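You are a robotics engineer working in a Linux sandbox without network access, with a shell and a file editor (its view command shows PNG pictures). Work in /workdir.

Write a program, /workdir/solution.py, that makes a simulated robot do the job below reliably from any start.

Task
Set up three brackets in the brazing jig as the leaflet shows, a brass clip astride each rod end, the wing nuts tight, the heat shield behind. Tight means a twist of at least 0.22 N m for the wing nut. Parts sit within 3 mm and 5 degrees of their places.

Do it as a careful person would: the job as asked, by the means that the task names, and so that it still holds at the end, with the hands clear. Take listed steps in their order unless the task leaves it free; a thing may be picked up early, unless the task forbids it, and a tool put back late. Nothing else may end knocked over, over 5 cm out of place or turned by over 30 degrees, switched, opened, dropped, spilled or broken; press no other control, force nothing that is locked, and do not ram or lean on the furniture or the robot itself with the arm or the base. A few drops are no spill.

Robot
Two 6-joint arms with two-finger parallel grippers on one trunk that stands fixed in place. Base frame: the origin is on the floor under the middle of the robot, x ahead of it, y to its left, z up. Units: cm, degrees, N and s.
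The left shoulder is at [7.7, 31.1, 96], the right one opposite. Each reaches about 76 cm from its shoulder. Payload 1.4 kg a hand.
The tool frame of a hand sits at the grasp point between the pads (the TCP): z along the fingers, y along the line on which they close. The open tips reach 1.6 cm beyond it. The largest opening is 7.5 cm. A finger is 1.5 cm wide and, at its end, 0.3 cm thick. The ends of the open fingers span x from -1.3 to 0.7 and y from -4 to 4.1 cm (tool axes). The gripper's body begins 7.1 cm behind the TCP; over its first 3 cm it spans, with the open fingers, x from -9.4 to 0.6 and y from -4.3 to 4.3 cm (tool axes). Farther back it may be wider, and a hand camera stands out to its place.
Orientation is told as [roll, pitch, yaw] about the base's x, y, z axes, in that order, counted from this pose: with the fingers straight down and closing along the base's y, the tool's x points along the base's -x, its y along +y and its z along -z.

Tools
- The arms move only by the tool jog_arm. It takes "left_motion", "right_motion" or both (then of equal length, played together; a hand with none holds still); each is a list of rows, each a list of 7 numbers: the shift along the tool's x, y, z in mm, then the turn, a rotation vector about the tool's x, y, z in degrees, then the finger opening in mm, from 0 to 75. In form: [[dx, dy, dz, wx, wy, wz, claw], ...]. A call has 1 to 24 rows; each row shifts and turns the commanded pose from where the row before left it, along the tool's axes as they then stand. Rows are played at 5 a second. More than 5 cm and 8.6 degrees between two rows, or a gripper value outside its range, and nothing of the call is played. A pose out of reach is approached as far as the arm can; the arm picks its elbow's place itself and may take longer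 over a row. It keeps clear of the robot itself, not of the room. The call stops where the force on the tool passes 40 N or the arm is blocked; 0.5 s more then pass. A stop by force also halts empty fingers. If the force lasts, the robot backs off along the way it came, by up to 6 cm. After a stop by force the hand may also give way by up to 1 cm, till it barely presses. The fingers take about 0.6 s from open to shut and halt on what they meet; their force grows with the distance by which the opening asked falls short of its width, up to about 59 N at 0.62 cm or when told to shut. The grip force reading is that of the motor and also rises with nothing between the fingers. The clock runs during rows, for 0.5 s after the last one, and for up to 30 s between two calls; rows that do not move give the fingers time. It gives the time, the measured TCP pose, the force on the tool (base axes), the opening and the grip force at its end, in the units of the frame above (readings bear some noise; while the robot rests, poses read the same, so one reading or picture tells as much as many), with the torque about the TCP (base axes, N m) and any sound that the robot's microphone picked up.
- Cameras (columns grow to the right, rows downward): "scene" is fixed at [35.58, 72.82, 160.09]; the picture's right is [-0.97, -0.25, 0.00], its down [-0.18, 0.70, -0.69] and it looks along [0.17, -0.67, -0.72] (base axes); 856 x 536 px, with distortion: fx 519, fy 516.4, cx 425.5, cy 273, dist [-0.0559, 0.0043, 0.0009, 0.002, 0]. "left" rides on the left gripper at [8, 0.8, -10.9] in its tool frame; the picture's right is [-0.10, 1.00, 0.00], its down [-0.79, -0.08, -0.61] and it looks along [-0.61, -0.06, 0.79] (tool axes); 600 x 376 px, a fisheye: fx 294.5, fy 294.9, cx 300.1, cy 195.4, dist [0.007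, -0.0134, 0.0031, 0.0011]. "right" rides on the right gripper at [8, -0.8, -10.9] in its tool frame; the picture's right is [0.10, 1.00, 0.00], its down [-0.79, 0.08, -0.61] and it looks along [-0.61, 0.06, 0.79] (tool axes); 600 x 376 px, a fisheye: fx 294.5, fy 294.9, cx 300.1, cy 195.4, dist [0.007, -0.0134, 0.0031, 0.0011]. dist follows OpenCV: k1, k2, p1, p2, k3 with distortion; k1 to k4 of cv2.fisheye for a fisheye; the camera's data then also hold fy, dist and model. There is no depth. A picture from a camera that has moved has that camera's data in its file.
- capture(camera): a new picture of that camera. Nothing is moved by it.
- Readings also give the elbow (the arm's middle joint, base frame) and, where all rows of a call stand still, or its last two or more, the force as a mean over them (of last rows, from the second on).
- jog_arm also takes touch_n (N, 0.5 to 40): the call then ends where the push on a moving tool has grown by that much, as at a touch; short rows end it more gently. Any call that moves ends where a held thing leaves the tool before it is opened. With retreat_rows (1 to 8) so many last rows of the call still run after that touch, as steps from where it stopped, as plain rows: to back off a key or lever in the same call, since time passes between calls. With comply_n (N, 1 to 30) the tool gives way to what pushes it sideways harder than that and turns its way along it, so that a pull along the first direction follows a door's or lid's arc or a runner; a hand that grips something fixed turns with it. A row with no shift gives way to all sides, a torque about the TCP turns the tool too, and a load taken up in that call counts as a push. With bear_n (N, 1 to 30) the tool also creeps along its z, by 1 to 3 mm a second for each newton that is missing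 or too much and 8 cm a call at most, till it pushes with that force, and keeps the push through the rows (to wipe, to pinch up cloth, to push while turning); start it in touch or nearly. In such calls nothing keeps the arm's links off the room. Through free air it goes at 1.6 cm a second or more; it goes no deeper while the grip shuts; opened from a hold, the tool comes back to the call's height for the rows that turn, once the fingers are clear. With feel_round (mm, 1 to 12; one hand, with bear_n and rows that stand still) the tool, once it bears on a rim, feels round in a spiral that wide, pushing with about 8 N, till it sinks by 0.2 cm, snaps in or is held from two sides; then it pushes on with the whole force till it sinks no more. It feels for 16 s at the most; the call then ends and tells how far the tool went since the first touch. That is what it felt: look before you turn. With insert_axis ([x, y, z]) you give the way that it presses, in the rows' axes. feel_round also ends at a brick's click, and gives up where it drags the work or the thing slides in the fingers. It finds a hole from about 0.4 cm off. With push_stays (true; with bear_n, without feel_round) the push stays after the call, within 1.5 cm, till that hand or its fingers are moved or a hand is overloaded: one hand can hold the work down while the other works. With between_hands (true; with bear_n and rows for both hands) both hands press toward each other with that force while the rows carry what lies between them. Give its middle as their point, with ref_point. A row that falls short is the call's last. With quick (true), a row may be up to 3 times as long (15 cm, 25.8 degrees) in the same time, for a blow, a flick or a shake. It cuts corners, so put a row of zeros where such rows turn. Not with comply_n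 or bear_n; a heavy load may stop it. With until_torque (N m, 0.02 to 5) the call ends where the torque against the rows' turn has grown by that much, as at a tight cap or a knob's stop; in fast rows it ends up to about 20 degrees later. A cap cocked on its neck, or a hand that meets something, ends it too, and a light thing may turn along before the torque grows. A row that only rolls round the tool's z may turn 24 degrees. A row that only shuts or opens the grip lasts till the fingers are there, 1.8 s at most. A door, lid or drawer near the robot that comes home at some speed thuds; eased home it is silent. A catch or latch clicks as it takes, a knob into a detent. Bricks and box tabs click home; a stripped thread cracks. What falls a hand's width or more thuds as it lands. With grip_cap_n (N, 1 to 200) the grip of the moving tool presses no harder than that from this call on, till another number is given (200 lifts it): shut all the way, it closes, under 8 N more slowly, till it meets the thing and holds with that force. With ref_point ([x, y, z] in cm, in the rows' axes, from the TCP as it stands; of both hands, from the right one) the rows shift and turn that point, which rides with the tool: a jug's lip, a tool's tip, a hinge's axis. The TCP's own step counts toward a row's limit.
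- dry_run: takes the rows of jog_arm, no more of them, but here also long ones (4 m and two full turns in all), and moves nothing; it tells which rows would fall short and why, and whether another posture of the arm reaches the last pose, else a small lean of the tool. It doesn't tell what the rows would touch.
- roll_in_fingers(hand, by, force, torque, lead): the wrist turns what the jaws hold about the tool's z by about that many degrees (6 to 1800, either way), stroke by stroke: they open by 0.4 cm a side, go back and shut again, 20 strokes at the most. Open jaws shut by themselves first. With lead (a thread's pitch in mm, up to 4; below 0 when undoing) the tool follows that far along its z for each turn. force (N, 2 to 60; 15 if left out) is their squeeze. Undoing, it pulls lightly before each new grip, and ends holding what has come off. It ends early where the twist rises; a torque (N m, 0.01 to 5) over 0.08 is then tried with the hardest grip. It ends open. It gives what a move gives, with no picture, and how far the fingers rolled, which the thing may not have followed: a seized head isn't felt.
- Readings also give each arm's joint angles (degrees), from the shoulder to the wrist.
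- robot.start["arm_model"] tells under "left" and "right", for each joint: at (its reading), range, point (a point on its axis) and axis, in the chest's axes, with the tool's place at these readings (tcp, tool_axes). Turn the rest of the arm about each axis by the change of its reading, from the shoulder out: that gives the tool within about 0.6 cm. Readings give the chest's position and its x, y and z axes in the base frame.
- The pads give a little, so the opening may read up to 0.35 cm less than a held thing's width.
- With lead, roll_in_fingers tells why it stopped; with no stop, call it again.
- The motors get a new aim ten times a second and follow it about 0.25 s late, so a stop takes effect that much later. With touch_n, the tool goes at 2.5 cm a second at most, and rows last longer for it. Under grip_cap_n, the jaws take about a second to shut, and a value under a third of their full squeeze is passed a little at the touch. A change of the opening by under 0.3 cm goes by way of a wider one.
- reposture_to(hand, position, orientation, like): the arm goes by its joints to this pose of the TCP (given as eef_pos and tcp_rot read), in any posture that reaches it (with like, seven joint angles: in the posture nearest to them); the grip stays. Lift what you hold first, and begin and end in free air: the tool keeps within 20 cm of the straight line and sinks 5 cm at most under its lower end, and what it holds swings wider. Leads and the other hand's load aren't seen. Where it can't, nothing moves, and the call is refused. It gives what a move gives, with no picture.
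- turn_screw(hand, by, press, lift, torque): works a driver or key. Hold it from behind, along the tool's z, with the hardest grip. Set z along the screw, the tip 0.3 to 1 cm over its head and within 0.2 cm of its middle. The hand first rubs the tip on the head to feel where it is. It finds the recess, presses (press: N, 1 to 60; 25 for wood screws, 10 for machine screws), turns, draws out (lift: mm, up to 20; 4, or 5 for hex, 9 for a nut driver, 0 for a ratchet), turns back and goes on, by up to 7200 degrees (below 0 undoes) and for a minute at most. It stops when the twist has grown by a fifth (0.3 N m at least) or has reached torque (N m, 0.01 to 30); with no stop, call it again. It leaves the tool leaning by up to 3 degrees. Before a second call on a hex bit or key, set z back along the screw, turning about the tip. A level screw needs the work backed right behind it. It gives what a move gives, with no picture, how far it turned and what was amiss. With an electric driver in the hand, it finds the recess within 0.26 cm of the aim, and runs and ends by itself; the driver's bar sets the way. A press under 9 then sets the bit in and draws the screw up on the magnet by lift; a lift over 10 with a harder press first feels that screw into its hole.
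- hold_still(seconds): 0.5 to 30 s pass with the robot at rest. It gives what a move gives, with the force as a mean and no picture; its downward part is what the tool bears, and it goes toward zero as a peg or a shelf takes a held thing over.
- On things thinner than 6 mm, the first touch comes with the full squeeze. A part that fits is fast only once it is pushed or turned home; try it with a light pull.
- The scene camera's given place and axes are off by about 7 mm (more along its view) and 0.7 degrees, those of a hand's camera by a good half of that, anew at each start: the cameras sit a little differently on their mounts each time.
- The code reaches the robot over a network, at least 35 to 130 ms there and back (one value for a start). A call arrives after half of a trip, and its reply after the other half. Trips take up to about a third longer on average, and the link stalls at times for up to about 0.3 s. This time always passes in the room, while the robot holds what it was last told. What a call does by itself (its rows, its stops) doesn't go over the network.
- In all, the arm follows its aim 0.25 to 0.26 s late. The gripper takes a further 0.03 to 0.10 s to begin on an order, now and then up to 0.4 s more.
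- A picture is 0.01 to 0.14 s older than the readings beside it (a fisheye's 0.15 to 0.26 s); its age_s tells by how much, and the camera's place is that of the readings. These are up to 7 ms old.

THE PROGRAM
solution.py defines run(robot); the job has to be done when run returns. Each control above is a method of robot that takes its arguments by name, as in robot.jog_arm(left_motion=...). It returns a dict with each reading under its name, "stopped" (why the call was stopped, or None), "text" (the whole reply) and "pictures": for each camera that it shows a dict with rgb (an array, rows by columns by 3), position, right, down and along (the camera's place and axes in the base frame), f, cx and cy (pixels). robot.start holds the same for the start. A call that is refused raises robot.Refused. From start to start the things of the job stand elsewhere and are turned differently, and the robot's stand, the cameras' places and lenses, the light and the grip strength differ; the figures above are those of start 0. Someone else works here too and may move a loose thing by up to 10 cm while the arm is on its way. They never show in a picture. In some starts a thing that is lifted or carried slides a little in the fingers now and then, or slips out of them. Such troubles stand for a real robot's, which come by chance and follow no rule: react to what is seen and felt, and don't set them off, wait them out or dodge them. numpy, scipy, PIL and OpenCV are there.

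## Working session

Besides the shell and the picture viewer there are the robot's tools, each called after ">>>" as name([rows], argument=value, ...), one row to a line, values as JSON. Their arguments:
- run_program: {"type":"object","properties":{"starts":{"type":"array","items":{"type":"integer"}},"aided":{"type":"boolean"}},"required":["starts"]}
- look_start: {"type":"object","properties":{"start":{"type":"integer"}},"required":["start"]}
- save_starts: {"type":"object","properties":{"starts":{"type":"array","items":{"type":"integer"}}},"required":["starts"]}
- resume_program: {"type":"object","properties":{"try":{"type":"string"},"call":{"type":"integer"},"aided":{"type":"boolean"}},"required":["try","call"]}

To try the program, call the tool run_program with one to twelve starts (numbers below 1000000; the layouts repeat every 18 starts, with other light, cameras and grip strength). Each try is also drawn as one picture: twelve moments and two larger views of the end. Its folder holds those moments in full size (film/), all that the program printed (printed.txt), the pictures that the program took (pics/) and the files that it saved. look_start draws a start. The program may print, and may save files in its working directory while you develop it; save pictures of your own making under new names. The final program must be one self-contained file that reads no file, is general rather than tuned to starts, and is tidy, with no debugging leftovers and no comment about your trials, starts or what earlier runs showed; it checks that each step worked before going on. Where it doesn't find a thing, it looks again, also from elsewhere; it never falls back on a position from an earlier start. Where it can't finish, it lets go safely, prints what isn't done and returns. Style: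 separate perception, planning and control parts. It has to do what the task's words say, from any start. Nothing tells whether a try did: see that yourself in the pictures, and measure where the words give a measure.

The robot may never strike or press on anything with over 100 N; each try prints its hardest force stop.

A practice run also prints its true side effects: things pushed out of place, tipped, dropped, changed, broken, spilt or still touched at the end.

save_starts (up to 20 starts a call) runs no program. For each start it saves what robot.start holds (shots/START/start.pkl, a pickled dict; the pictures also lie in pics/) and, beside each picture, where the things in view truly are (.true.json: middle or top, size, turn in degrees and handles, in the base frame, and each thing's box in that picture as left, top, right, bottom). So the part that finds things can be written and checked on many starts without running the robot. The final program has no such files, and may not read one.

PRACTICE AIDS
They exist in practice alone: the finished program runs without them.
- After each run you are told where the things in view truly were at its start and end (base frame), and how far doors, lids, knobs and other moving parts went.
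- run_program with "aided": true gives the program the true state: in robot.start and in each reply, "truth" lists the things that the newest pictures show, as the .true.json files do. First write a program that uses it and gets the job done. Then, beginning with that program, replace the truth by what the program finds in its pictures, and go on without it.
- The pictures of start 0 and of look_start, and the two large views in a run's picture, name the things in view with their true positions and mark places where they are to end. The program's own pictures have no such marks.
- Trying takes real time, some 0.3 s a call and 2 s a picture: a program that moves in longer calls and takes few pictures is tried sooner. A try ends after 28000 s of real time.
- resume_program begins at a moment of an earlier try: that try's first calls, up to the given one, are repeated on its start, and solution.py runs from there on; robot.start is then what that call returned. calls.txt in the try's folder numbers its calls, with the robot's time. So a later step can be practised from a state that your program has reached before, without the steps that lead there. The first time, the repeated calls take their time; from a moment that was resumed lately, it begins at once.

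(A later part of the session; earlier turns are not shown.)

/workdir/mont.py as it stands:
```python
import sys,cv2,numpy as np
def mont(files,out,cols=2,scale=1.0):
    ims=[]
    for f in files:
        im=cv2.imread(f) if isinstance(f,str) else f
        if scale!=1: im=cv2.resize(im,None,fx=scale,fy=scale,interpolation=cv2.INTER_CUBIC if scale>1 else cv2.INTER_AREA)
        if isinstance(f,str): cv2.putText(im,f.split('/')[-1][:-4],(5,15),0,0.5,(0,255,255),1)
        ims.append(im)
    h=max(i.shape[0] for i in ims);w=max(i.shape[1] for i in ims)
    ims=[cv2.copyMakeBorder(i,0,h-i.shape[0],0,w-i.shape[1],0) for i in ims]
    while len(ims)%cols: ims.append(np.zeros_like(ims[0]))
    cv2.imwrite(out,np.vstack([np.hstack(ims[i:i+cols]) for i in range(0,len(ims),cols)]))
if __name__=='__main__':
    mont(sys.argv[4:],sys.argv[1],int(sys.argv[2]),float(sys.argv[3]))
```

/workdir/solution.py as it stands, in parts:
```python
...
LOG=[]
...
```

View /workdir/v/a.png

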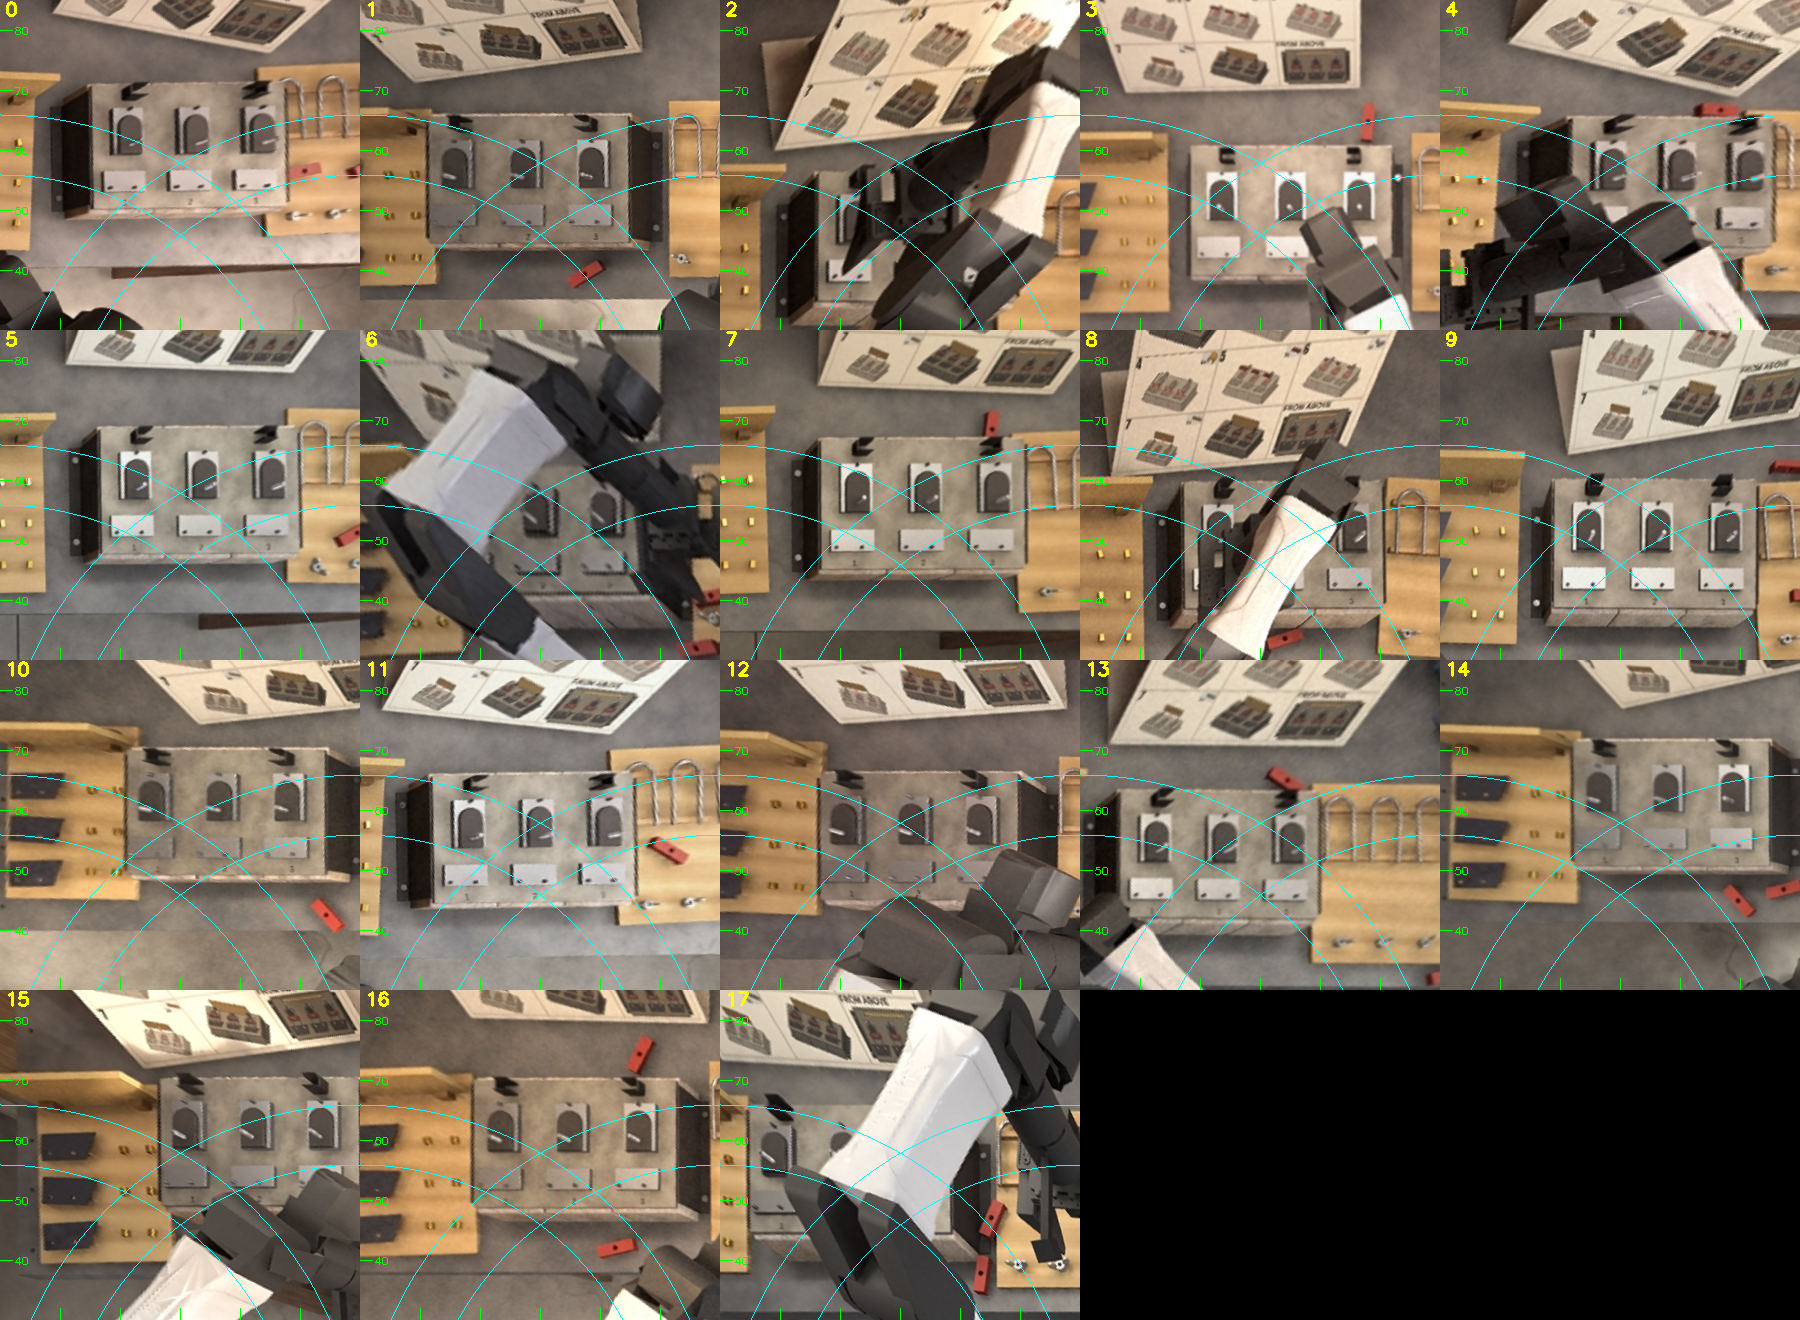

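```bash
cd /workdir; cat > lib0.py <<'EOF'
import numpy as np, pickle, cv2
from scipy.spatial.transform import Rotation as Rot
np.set_printoptions(precision=2,suppress=True,linewidth=200)
R0=np.diag([-1.,1,-1])
def Rx(a): a=np.radians(a);c,s=np.cos(a),np.sin(a);return np.array([[1,0,0],[0,c,-s],[0,s,c]])
def Ry(a): a=np.radians(a);c,s=np.cos(a),np.sin(a);return np.array([[c,0,s],[0,1,0],[-s,0,c]])
def Rz(a): a=np.radians(a);c,s=np.cos(a),np.sin(a);return np.array([[c,-s,0],[s,c,0],[0,0,1]])
def Rrpy(r): return Rz(r[2])@Ry(r[1])@Rx(r[0])@R0
def lean(az,tilt): return Rz(az)@Ry(-tilt)@R0
L1,L2,B=26.4,np.hypot(24.5,6),np.degrees(np.arctan2(6,24.5))
SH={'left':np.array([6,30,96.]),'right':np.array([6,-30,96.])}
def ik(p,R,sh):
    W=p-16.63*R[:,2]-4.4*R[:,0]-sh
    q1=np.degrees(np.arctan2(W[1],W[0]));A=Rz(-q1);W=A@W;Rl=A@R;z=Rl[:,2]
    phi=np.degrees(np.arctan2(z[0],z[2]))%360;q5=np.degrees(np.arcsin(z[1]))
    r=W[0]-2-7.4*np.sin(np.radians(phi));h=W[2]-7.4*np.cos(np.radians(phi));D=np.hypot(r,h)
    M=(Ry(phi)@Rx(-q5)).T@Rl;q6=np.degrees(np.arctan2(M[1,0],M[0,0]))
    e=np.arccos(np.clip((D*D-L1*L1-L2*L2)/(2*L1*L2),-1,1))
    q2=np.degrees(np.arctan2(r,h)-np.arctan2(L2*np.sin(e),L1+L2*np.cos(e)));q3=np.degrees(e)+B
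    return np.array([q1,q2,q3,phi-q2-q3,q5,q6]),L1+L2-D
def fk(q,sh):
    A=Rz(q[0]);phi=q[1]+q[2]+q[3]
    W=np.array([2,0,0])+L1*Ry(q[1])[:,2]+L2*Ry(q[1]+q[2]-B)[:,2]+7.4*Ry(phi)[:,2]
    R=A@Ry(phi)@Rx(-q[4])@Rz(q[5])
    return sh+A@W+16.63*R[:,2]+4.4*R[:,0],R
def ok(p,R,sh,m=0.5):
    q,s=ik(p,R,sh);return s>m and abs(q[3])<87 and abs(q[4])<86 and abs(q[5])<116
class Arm:
    def __init__(s,robot,h):
        s.robot,s.h,s.sh=robot,h,SH[h];s.read(robot.start);s.cp,s.cR=s.p,s.R;s.w=75;s.log=[]
    def read(s,r):
        s.r=r;s.p=np.array(r[s.h+'_eef_pos']);s.R=Rrpy(r[s.h+'_tcp_rot']);s.f=np.array(r[s.h+'_wrist_force']);s.q=ik(s.p,s.R,s.sh)[0]
    def play(s,poses,w=None,**kw):
        if w is not None: s.w=w
        rows=[];p,R=s.cp,s.cR
        for pn,Rn in poses:
            rows.append([float(x) for x in (*(R.T@(pn-p)*10),*Rot.from_matrix(R.T@Rn).as_rotvec(degrees=True),s.w)]);p,R=pn,Rn
        for i in range(0,len(rows),24):
            r=s.robot.jog_arm(**{s.h+'_motion':rows[i:i+24]},**kw)
            if r['stopped']: print('STOP',r['stopped']);break
        s.cp,s.cR=p,R;s.read(r);s.log.append((s.cp,s.cR,r[s.h+'_joint angles'],s.p,s.R,s.f,r['clock']))
        return r
    def joint(s,p,R,w=None,still=1):
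        p=np.array(p,float)
        if not ok(p,R,s.sh): print('UNREACHABLE',p,ik(p,R,s.sh));return None
        q0=ik(s.cp,s.cR,s.sh)[0];q1=ik(p,R,s.sh)[0]
        for n in range(1,200):
            P=[fk(q0+(q1-q0)*i/n,s.sh) for i in range(n+1)]
            if all(np.linalg.norm(a[0]-b[0])<3.5 and Rot.from_matrix(a[1].T@b[1]).magnitude()<np.radians(7.5) for a,b in zip(P,P[1:])): break
        return s.play(P[1:]+[P[-1]]*still,w)
    def line(s,p,R=None,step=2,w=None,still=1,**kw):
        p=np.array(p,float);R=s.cR if R is None else R
        rv=Rot.from_matrix(s.cR.T@R).as_rotvec();n=int(max(1,np.ceil(np.linalg.norm(p-s.cp)/step),np.ceil(np.degrees(np.linalg.norm(rv))/7)))
        P=[(s.cp+(p-s.cp)*i/n,s.cR@Rot.from_rotvec(rv*i/n).as_matrix()) for i in range(1,n+1)]
        if not all(ok(*x,s.sh) for x in P): print('UNREACHABLE line',p);return None
        return s.play(P+[P[-1]]*still,w,**kw)
    def cap(s,name,LOG):
        r=s.robot.capture(camera=s.h);LOG.append((name,s.h,r['pictures'][s.h],s.p,s.R,r.get('truth')));return r
EOF
python3 - <<'EOF'
import pickle,numpy as np,cv2,sys
sys.path.insert(0,'/workdir')
from lib0 import *
from scipy.optimize import least_squares
print(ik(*fk([10,40,50,30,20,-40],SH['left']),SH['left']))
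d=pickle.load(open('/workdir/shots/9/start.pkl','rb'));p=d['pictures']['scene']
K=np.array([[p['f'],0,p['cx']],[0,p['fy'],p['cy']],[0,0,1]]);R=np.array([p['right'],p['down'],p['along']]).T
def ray(u,v):
    x=cv2.undistortPoints(np.array([[[u,v]]],float),K,p['dist'])[0,0];return R@np.array([*x,1])
def back(u,v,z): r=ray(u,v);return p['position']+r*(z-p['position'][2])/r[2]
a,b=back(1193-856,765-536,74),back(1299-856,668-536,74);print(a,b)
for uv,c in(((1114-856,657-536),a),((1254-856,558-536),b)):
    r=ray(*uv);e=b-a;t=(c-p['position'])@e/(r@e);print(p['position']+t*r)
EOF
```

```text
(array([ 10.,  40.,  50.,  30.,  20., -40.]), np.float64(2.558703977018361))
[68.9   5.12 74.  ] [ 76.71 -35.29  74.  ]
[87.21  8.66 97.92]
[ 91.04 -32.52 101.01]
```

```bash
cd /workdir; cat > e1.py <<'EOF'
def run(robot):
    LOG=[];L=Arm(robot,'left');R=Arm(robot,'right')
    L.joint([40,25,102],lean(0,30))
    for i,(p,az,t) in enumerate([([69,15,94],0,45),([72,15,99],0,55),([69,6,94],-10,45),([70,4,99],-10,55)]):
        if L.joint(p,lean(az,t)): L.cap('leafL%d'%i,LOG)
    L.joint([50,15,100],lean(0,30))
    for i,(p,az,t) in enumerate([([50,10,98],0,15),([46,10,89],0,10),([55,10,90],0,25),([48,14,89],-45,25),([52,8,90],40,25),([52,12,90],-80,20),([47,8,86.5],0,30)]):
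        if L.joint(p,lean(az,t)): L.cap('jigL%d'%i,LOG)
    L.joint([42,25,95],lean(0,10))
    for i,(p,az,t) in enumerate([([42,30,88],0,0),([40,33,79],0,0),([40,22,77.5],0,0),([41,22,78],0,25),([42,33,80],0,30),([44,26,80],50,20),([55,28,88],0,30)]):
        if L.joint(p,lean(az,t)): L.cap('boardL%d'%i,LOG)
    L.joint([45,35,100],lean(0,20))
    # small steps
    L.joint([55,30,92],lean(0,30),still=2)
    def show(n):
        qc=ik(L.cp,L.cR,L.sh)[0];print(n,'cmd',L.cp,'err',L.p-L.cp,'dq',L.q-qc,L.f,L.r['clock'])
    show('a')
    for ax in range(3):
        for d in [.1]*6+[-.1]*8+[.5,-1,.5]:
            L.line(L.cp+np.eye(3)[ax]*d,still=1);show('%d %g'%(ax,d))
    L.joint([35,40,102],lean(0,10))
    R.joint([40,-25,102],lean(0,30))
    for i,(p,az,t) in enumerate([([72,-12,94],10,50),([73,-12,99],10,60),([69,-3,94],15,50)]):
        if R.joint(p,lean(az,t)): R.cap('leafR%d'%i,LOG)
    R.joint([50,-15,100],lean(0,30))
    for i,(p,az,t) in enumerate([([46,-12,89],0,10),([50,-16,89],45,25)]):
        if R.joint(p,lean(az,t)): R.cap('jigR%d'%i,LOG)
    R.joint([45,-38,95],lean(0,10))
    for i,(p,az,t) in enumerate([([45,-39,88],0,0),([40,-39,79],0,0),([41,-39,80],0,30),([41,-35,80],60,25),([56,-39,81],0,25),([48,-49,80],0,20),([48,-46,80],40,30)]):
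        if R.joint(p,lean(az,t)): R.cap('boardR%d'%i,LOG)
    R.joint([35,-40,102],lean(0,10))
    pickle.dump((LOG,L.log,R.log),open('log.pkl','wb'))
EOF
cat lib0.py e1.py > solution.py
```

```text
(no output)
```

>>> run_program(starts=[8], aided=true)

```text
start 8: the program ran to its end; ended at 119 s after 105 calls; force stops 0; side effects: none; picture: runs/003_start8/film.png
truly, at the start (base frame, cm): sheet offcut middle [36.5, 33.6, 75.9], turned -88.0 degrees; bent rod middle [57.3, -30.9, 76.2], turned -93.0 degrees; clamp strap middle [45.3, -48.4, 75.6], turned 123.0 degrees; brass clip middle [37.1, 24.3, 75.3], turned -90.0 degrees; brass clip middle [37.1, 19.5, 75.3], turned -97.0 degrees; sheet offcut middle [44.5, 33.6, 75.9], turned -93.0 degrees; bent rod middle [56.7, -39.1, 76.2], turned -96.0 degrees; clamp strap middle [36.8, -8.6, 74.7], turned -72.0 degrees; brass clip middle [44.6, 24.3, 75.3], turned -83.0 degrees; brass clip middle [44.6, 19.5, 75.3], turned -90.0 degrees; sheet offcut middle [52.5, 33.7, 75.9], turned -89.0 degrees; bent rod middle [56.2, -47.3, 76.2], turned -92.0 degrees; clamp strap middle [43.1, -55.8, 74.7], turned -158.0 degrees; brass clip middle [52.1, 24.4, 75.3], turned -76.0 degrees; brass clip middle [52.1, 19.6, 75.3], turned -83.0 degrees; heat shield middle [61.0, 28.6, 78.7], turned -90.0 degrees
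truly, at the end (base frame, cm): sheet offcut middle [36.5, 33.6, 75.9], turned -88.0 degrees; bent rod middle [57.3, -30.9, 76.2], turned -93.0 degrees; clamp strap middle [45.3, -48.4, 75.6], turned 123.0 degrees; brass clip middle [37.1, 24.3, 75.3], turned -90.0 degrees; brass clip middle [37.1, 19.5, 75.3], turned -97.0 degrees; sheet offcut middle [44.5, 33.6, 75.9], turned -93.0 degrees; bent rod middle [56.7, -39.1, 76.2], turned -96.0 degrees; clamp strap middle [36.8, -8.6, 74.7], turned -72.0 degrees; brass clip middle [44.6, 24.3, 75.3], turned -83.0 degrees; brass clip middle [44.6, 19.5, 75.3], turned -90.0 degrees; sheet offcut middle [52.5, 33.7, 75.9], turned -89.0 degrees; bent rod middle [56.2, -47.3, 76.2], turned -92.0 degrees; clamp strap middle [43.1, -55.8, 74.7], turned -158.0 degrees; brass clip middle [52.1, 24.4, 75.3], turned -76.0 degrees; brass clip middle [52.1, 19.6, 75.3], turned -83.0 degrees; heat shield middle [61.0, 28.6, 78.7], turned -90.0 degrees
1 cmd [54.8 29.3 92. ] err [-0.19 -0.01 -0.05] dq [ 0.14 -0.07  0.1   0.37 -0.67  0.81] [-0.2  0.8  0.2] 71.7
1 0.5 cmd [54.8 29.8 92. ] err [-0.18 -0.17 -0.07] dq [-0.11 -0.04  0.09  0.35 -0.35  0.25] [-2.5 -1.   0.8] 72.6
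2 0.1 cmd [54.8 29.8 92.1] err [-0.18 -0.16 -0.15] dq [-0.09 -0.01  0.23  0.18 -0.35  0.27] [ 0.8 -0.4  0.3] 73.6
2 0.1 cmd [54.8 29.8 92.2] err [-0.17 -0.14 -0.22] dq [-0.08 -0.06  0.49 -0.14 -0.31  0.19] [-2.5  0.1 -1.7] 74.6
2 0.1 cmd [54.8 29.8 92.3] err [-0.06 -0.13 -0.16] dq [-0.06  0.    0.33 -0.23 -0.32  0.21] [-3.9 -0.5 -3. ] 75.6
2 0.1 cmd [54.8 29.8 92.4] err [-0.03 -0.11 -0.21] dq [-0.04 -0.    0.49 -0.48 -0.33  0.23] [-3.4 -1.1 -1.4] 76.6
2 0.1 cmd [54.8 29.8 92.5] err [ 0.13 -0.18 -0.14] dq [-0.12  0.08  0.3  -0.68 -0.34  0.25] [-3.6  0.4 -3.3] 77.5
2 0.1 cmd [54.8 29.8 92.6] err [ 0.1  -0.13 -0.16] dq [-0.06  0.1   0.27 -0.58 -0.32  0.21] [-3.1  0.1 -2.6] 78.5
2 -0.1 cmd [54.8 29.8 92.5] err [ 0.1  -0.09 -0.07] dq [-0.01  0.08  0.11 -0.38 -0.35  0.25] [ 1.3 -0.8 -0.1] 79.5
2 -0.1 cmd [54.8 29.8 92.4] err [ 0.1  -0.11  0.01] dq [-0.04  0.05 -0.04 -0.21 -0.33  0.23] [-0.1 -0.7  0.2] 80.5
2 -0.1 cmd [54.8 29.8 92.3] err [ 0.06 -0.14  0.06] dq [-0.08  0.03 -0.16  0.02 -0.31  0.19] [ 2.7 -1.6  2. ] 81.5
2 -0.1 cmd [54.8 29.8 92.2] err [ 0.05 -0.14  0.15] dq [-0.08 -0.02 -0.28  0.2  -0.31  0.19] [ 2.4 -0.5  2.4] 82.5
2 -0.1 cmd [54.8 29.8 92.1] err [-0.13 -0.16  0.  ] dq [-0.1  -0.03 -0.05  0.38 -0.3   0.17] [ 2.3 -1.2  2.2] 83.5
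2 -0.1 cmd [54.8 29.8 92. ] err [-0.14 -0.16  0.08] dq [-0.1  -0.08 -0.15  0.53 -0.3   0.17] [2.9 0.8 2.3] 84.5
2 -0.1 cmd [54.8 29.8 91.9] err [-0.12 -0.17  0.15] dq [-0.11 -0.06 -0.35  0.71 -0.35  0.26] [-0.3 -0.5  2. ] 85.4
2 -0.1 cmd [54.8 29.8 91.8] err [-0.11 -0.18  0.23] dq [-0.12 -0.07 -0.52  0.89 -0.34  0.24] [-1.5  0.   2.7] 86.4
2 0.5 cmd [54.8 29.8 92.3] err [ 0.06 -0.13 -0.05] dq [-0.06  0.16 -0.13 -0.03 -0.32  0.21] [-5.2  0.  -3.3] 87.4
2 -1 cmd [54.8 29.8 91.3] err [-0.12 -0.12  0.19] dq [-0.05  0.   -0.57  0.97 -0.32  0.22] [1.7 0.9 2.5] 88.4
2 0.5 cmd [54.8 29.8 91.8] err [ 0.08 -0.17 -0.12] dq [-0.1   0.23 -0.08 -0.15 -0.35  0.26] [-5.6  0.5 -2.9] 89.4
UNREACHABLE [ 72. -12.  94.] (array([16.14, 71.7 , 13.76, 44.7 , -4.7 ,  3.96]), np.float64(-1.980462188033897))
UNREACHABLE [ 73. -12.  99.] (array([16.11, 68.9 , 13.76, 37.48, -5.29,  3.06]), np.float64(-0.7163699945792814))
UNREACHABLE [69. -3. 94.] (array([24.58, 71.75, 13.76, 44.89, -7.32,  6.19]), np.float64(-2.197124506149258))
```

```bash
cd /workdir; head -42 runs/003_start8/printed.txt; python3 - <<'EOF'
import pickle,cv2,numpy as np
from mont import mont
LOG,_,_=pickle.load(open('runs/003_start8/log.pkl','rb'))
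print([l[0] for l in LOG])
ims=[np.rot90(l[2]['rgb'][...,::-1],2).copy() for l in LOG if l[0].startswith('leaf')]
mont([i[60:,:] for i in ims],'v/a.png',2,1.6)
EOF
```

```text
UNREACHABLE [69. 15. 94.] (array([-15.43,  69.72,  13.76,  52.57,  10.84, -11.04]), np.float64(-0.8789656878658363))
UNREACHABLE [72. 15. 99.] (array([-15.28,  67.28,  13.76,  44.94,  12.47,  -8.91]), np.float64(-1.4182025275562609))
UNREACHABLE [69.  6. 94.] (array([-22.44,  70.67,  13.76,  51.25,   8.76,  -8.86]), np.float64(-3.2458159483203204))
UNREACHABLE [70.  4. 99.] (array([-24.4 ,  67.84,  13.76,  44.26,  11.75,  -8.38]), np.float64(-2.663836823833016))
UNREACHABLE [50. 10. 98.] (array([-24.47,  59.35,  13.76,  93.19,   6.15, -23.73]), np.float64(-0.13887882754887926))
a cmd [55. 30. 92.] err [-0.15 -0.09  0.12] dq [-0.    0.43 -1.23  1.71 -0.49  0.7 ] [-7.6  0.2 -0.8] 39.2
0 0.1 cmd [55.1 30.  92. ] err [-0.18 -0.03  0.12] dq [ 0.08  0.27 -0.95  1.49 -0.53  0.76] [-8.2  0.3 -2.2] 40.2
0 0.1 cmd [55.2 30.  92. ] err [-0.17 -0.11  0.12] dq [-0.03  0.29 -0.99  1.5  -0.48  0.67] [-7.8 -0.1 -1. ] 41.2
0 0.1 cmd [55.3 30.  92. ] err [-0.23 -0.11  0.12] dq [-0.03  0.06 -0.59  1.24 -0.48  0.67] [-9.   0.8 -1.4] 42.1
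0 0.1 cmd [55.4 30.  92. ] err [-0.03 -0.11  0.16] dq [-0.03  0.34 -1.07  1.23 -0.48  0.67] [-8.8  1.4 -1.7] 43.1
0 0.1 cmd [55.5 30.  92. ] err [-0.09 -0.16  0.13] dq [-0.09  0.21 -0.79  1.08 -0.45  0.62] [-8.5  0.6 -1.6] 44.1
0 0.1 cmd [55.6 30.  92. ] err [-0.03 -0.14  0.03] dq [-0.06  0.38 -0.84  0.96 -0.46  0.64] [-9.5  0.2 -2. ] 45.1
0 -0.1 cmd [55.5 30.  92. ] err [ 0.06 -0.06  0.06] dq [ 0.03  0.59 -1.23  1.14 -0.46  0.63] [-2.3  0.3  0.3] 46.1
0 -0.1 cmd [55.4 30.  92. ] err [-0.08 -0.09 -0.17] dq [-0.01  0.69 -0.98  1.2  -0.43  0.6 ] [7.5 0.9 0.2] 47.1
0 -0.1 cmd [55.3 30.  92. ] err [-0.13 -0.09 -0.25] dq [-0.01  0.69 -0.82  1.14 -0.43  0.6 ] [8.5 0.3 1.8] 48.0
0 -0.1 cmd [55.2 30.  92. ] err [-0.12 -0.15 -0.22] dq [-0.08  0.7  -0.91  1.21 -0.45  0.63] [9.3 0.9 1.8] 49.0
0 -0.1 cmd [55.1 30.  92. ] err [-0.18 -0.15 -0.22] dq [-0.08  0.55 -0.68  1.13 -0.45  0.63] [9.8 1.2 0.4] 50.0
0 -0.1 cmd [55. 30. 92.] err [-0.15 -0.1  -0.26] dq [-0.03  0.64 -0.72  1.08 -0.43  0.59] [ 8.1  1.1 -0.1] 51.0
0 -0.1 cmd [54.9 30.  92. ] err [-0.11 -0.13 -0.24] dq [-0.05  0.72 -0.89  1.17 -0.46  0.65] [8.7 0.4 1. ] 52.0
0 -0.1 cmd [54.8 30.  92. ] err [-0.11 -0.07 -0.3 ] dq [ 0.01  0.74 -0.78  1.04 -0.45  0.62] [9.1 0.1 1.2] 53.0
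0 0.5 cmd [55.3 30.  92. ] err [-0.14 -0.06  0.03] dq [ 0.02  0.02 -0.24  0.62 -0.41  0.54] [-8.7  0.4 -0.8] 54.0
0 -1 cmd [54.3 30.  92. ] err [-0.26 -0.12 -0.33] dq [-0.05  0.49 -0.34  0.96 -0.41  0.57] [8.9 0.9 1. ] 54.9
0 0.5 cmd [54.8 30.  92. ] err [-0.28 -0.05 -0.08] dq [ 0.03 -0.18  0.3   0.38 -0.41  0.55] [-1.3  0.   0.7] 55.9
1 0.1 cmd [54.8 30.1 92. ] err [-0.19 -0.09 -0.03] dq [-0.03 -0.08  0.06  0.42 -0.33  0.41] [-8.2  0.7 -1.7] 56.9
1 0.1 cmd [54.8 30.2 92. ] err [-0.19 -0.17 -0.03] dq [-0.13 -0.08  0.06  0.42 -0.28  0.32] [-4.9 -0.5 -0.5] 57.9
1 0.1 cmd [54.8 30.3 92. ] err [-0.18 -0.11 -0.04] dq [-0.06 -0.14  0.21  0.23 -0.26  0.29] [-6.   0.1 -0.8] 58.9
1 0.1 cmd [54.8 30.4 92. ] err [-0.17 -0.05 -0.02] dq [-0.01 -0.12  0.14  0.29 -0.19  0.17] [-5.7  0.4 -1.5] 59.9
1 0.1 cmd [54.8 30.5 92. ] err [-0.16 -0.15 -0.02] dq [-0.14 -0.1   0.1   0.3  -0.13  0.06] [-6.2 -0.5 -0.8] 60.8
1 0.1 cmd [54.8 30.6 92. ] err [-0.13 -0.08 -0.01] dq [-0.07 -0.03 -0.02  0.36 -0.06 -0.05] [-4.7 -1.1 -0.4] 61.8
1 -0.1 cmd [54.8 30.5 92. ] err [-0.09 -0.05  0.05] dq [-0.02 -0.05 -0.11  0.36 -0.14  0.07] [-7.7  0.4 -1.2] 62.8
1 -0.1 cmd [54.8 30.4 92. ] err [-0.12 -0.08  0.04] dq [-0.05 -0.12  0.02  0.3  -0.18  0.14] [-1.4  0.6  1.5] 63.8
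1 -0.1 cmd [54.8 30.3 92. ] err [-0.12  0.02  0.03] dq [ 0.08 -0.11  0.04  0.28 -0.24  0.25] [-1.3  1.3  1.3] 64.8
1 -0.1 cmd [54.8 30.2 92. ] err [-0.11 -0.07  0.03] dq [-0.01 -0.09  0.    0.29 -0.29  0.34] [-0.6 -0.3  1.3] 65.8
1 -0.1 cmd [54.8 30.1 92. ] err [-0.07 -0.01  0.06] dq [ 0.07 -0.   -0.2   0.4  -0.39  0.5 ] [-9.   0.2 -1.7] 66.7
1 -0.1 cmd [54.8 30.  92. ] err [-0.13  0.    0.04] dq [ 0.1  -0.14  0.05  0.29 -0.45  0.61] [2.8 1.2 2.1] 67.7
1 -0.1 cmd [54.8 29.9 92. ] err [-0.13 -0.03 -0.01] dq [ 0.07 -0.03 -0.03  0.36 -0.48  0.67] [1.3 0.2 1.9] 68.7
1 -0.1 cmd [54.8 29.8 92. ] err [-0.23 -0.04 -0.11] dq [ 0.05 -0.14  0.34  0.2  -0.47  0.66] [ 4.7 -0.1  2.5] 69.7
1 0.5 cmd [54.8 30.3 92. ] err [-0.21 -0.14 -0.09] dq [-0.08 -0.1   0.23  0.27 -0.31  0.2 ] [-3.7  0.  -0.6] 70.7
1 -1 cmd [54.8 29.3 92. ] err [-0.19 -0.01 -0.05] dq [ 0.14 -0.07  0.1   0.37 -0.67  0.81] [-0.2  0.8  0.2] 71.7
1 0.5 cmd [54.8 29.8 92. ] err [-0.18 -0.17 -0.07] dq [-0.11 -0.04  0.09  0.35 -0.35  0.25] [-2.5 -1.   0.8] 72.6
2 0.1 cmd [54.8 29.8 92.1] err [-0.18 -0.16 -0.15] dq [-0.09 -0.01  0.23  0.18 -0.35  0.27] [ 0.8 -0.4  0.3] 73.6
2 0.1 cmd [54.8 29.8 92.2] err [-0.17 -0.14 -0.22] dq [-0.08 -0.06  0.49 -0.14 -0.31  0.19] [-2.5  0.1 -1.7] 74.6
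['jigL1', 'jigL2', 'jigL3', 'jigL4', 'jigL5', 'jigL6', 'boardL0', 'boardL1', 'boardL2', 'boardL3', 'boardL4', 'boardL5', 'boardL6', 'jigR0', 'jigR1', 'boardR0', 'boardR1', 'boardR2', 'boardR3', 'boardR4', 'boardR5', 'boardR6']Traceback (most recent call last):
  File "<stdin>", line 6, in <module>
  File "/workdir/mont.py", line 9, in mont
    h=max(i.shape[0] for i in ims);w=max(i.shape[1] for i in ims)
ValueError: max() iterable argument is empty
```

View /workdir/v/a.png

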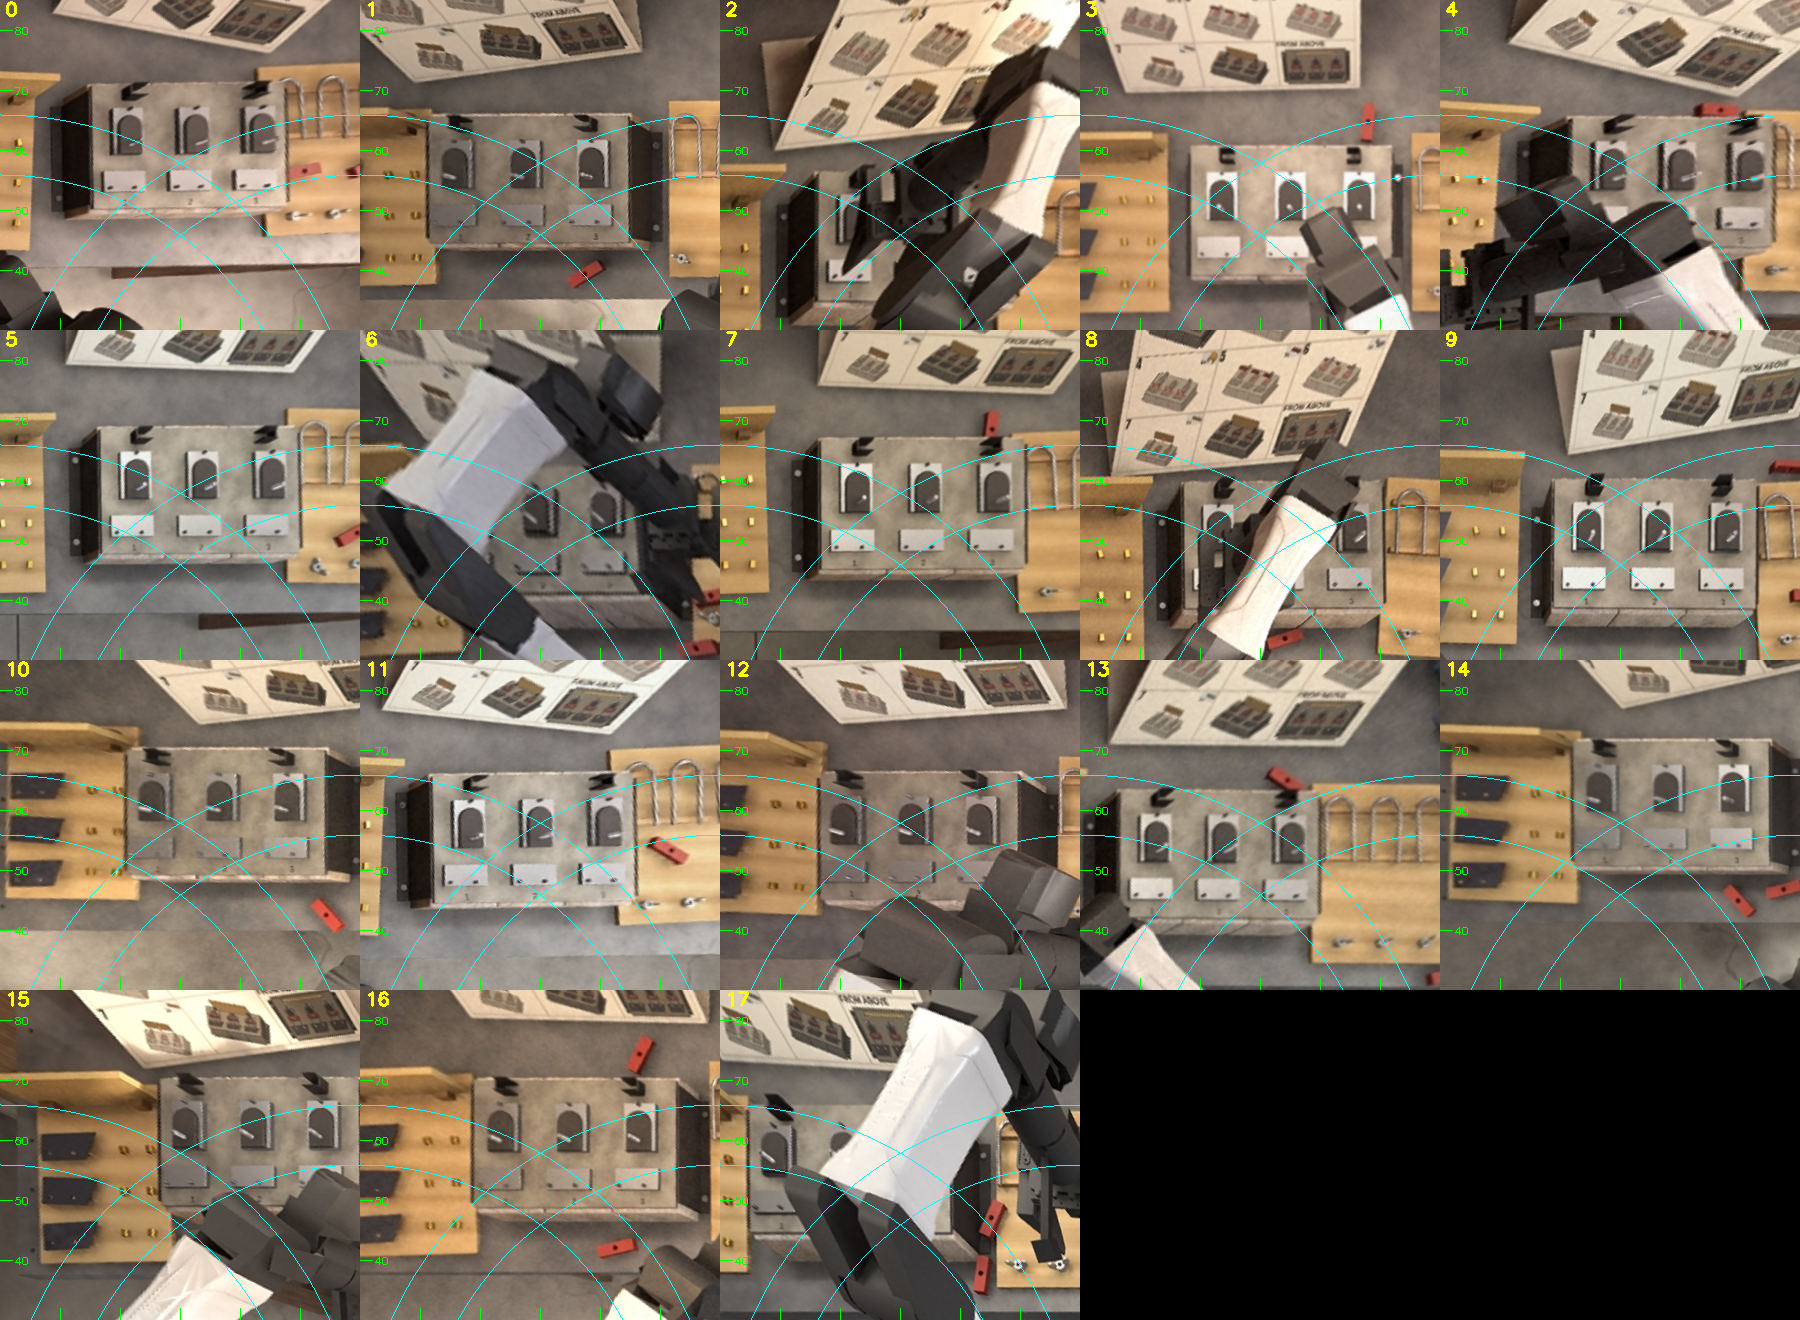

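```bash
cd /workdir; python3 - <<'EOF'
import pickle,cv2,numpy as np
from mont import mont
LOG,_,_=pickle.load(open('runs/003_start8/log.pkl','rb'))
D={l[0]:l[2]['rgb'][...,::-1] for l in LOG}
mont([np.rot90(D[k][:300],2).copy() for k in 'jigL1 jigL2 jigL3 jigL4 jigL5 jigL6'.split()],'v/a.png',2,1.6)
mont([np.rot90(D[k][:280,80:520],2).copy() for k in 'boardL2 boardL3 boardL4 boardL5 boardL6 boardR1 boardR2 boardR3 boardR4'.split()],'v/b.png',3,1.5)
EOF
```

```text
(no output)
```

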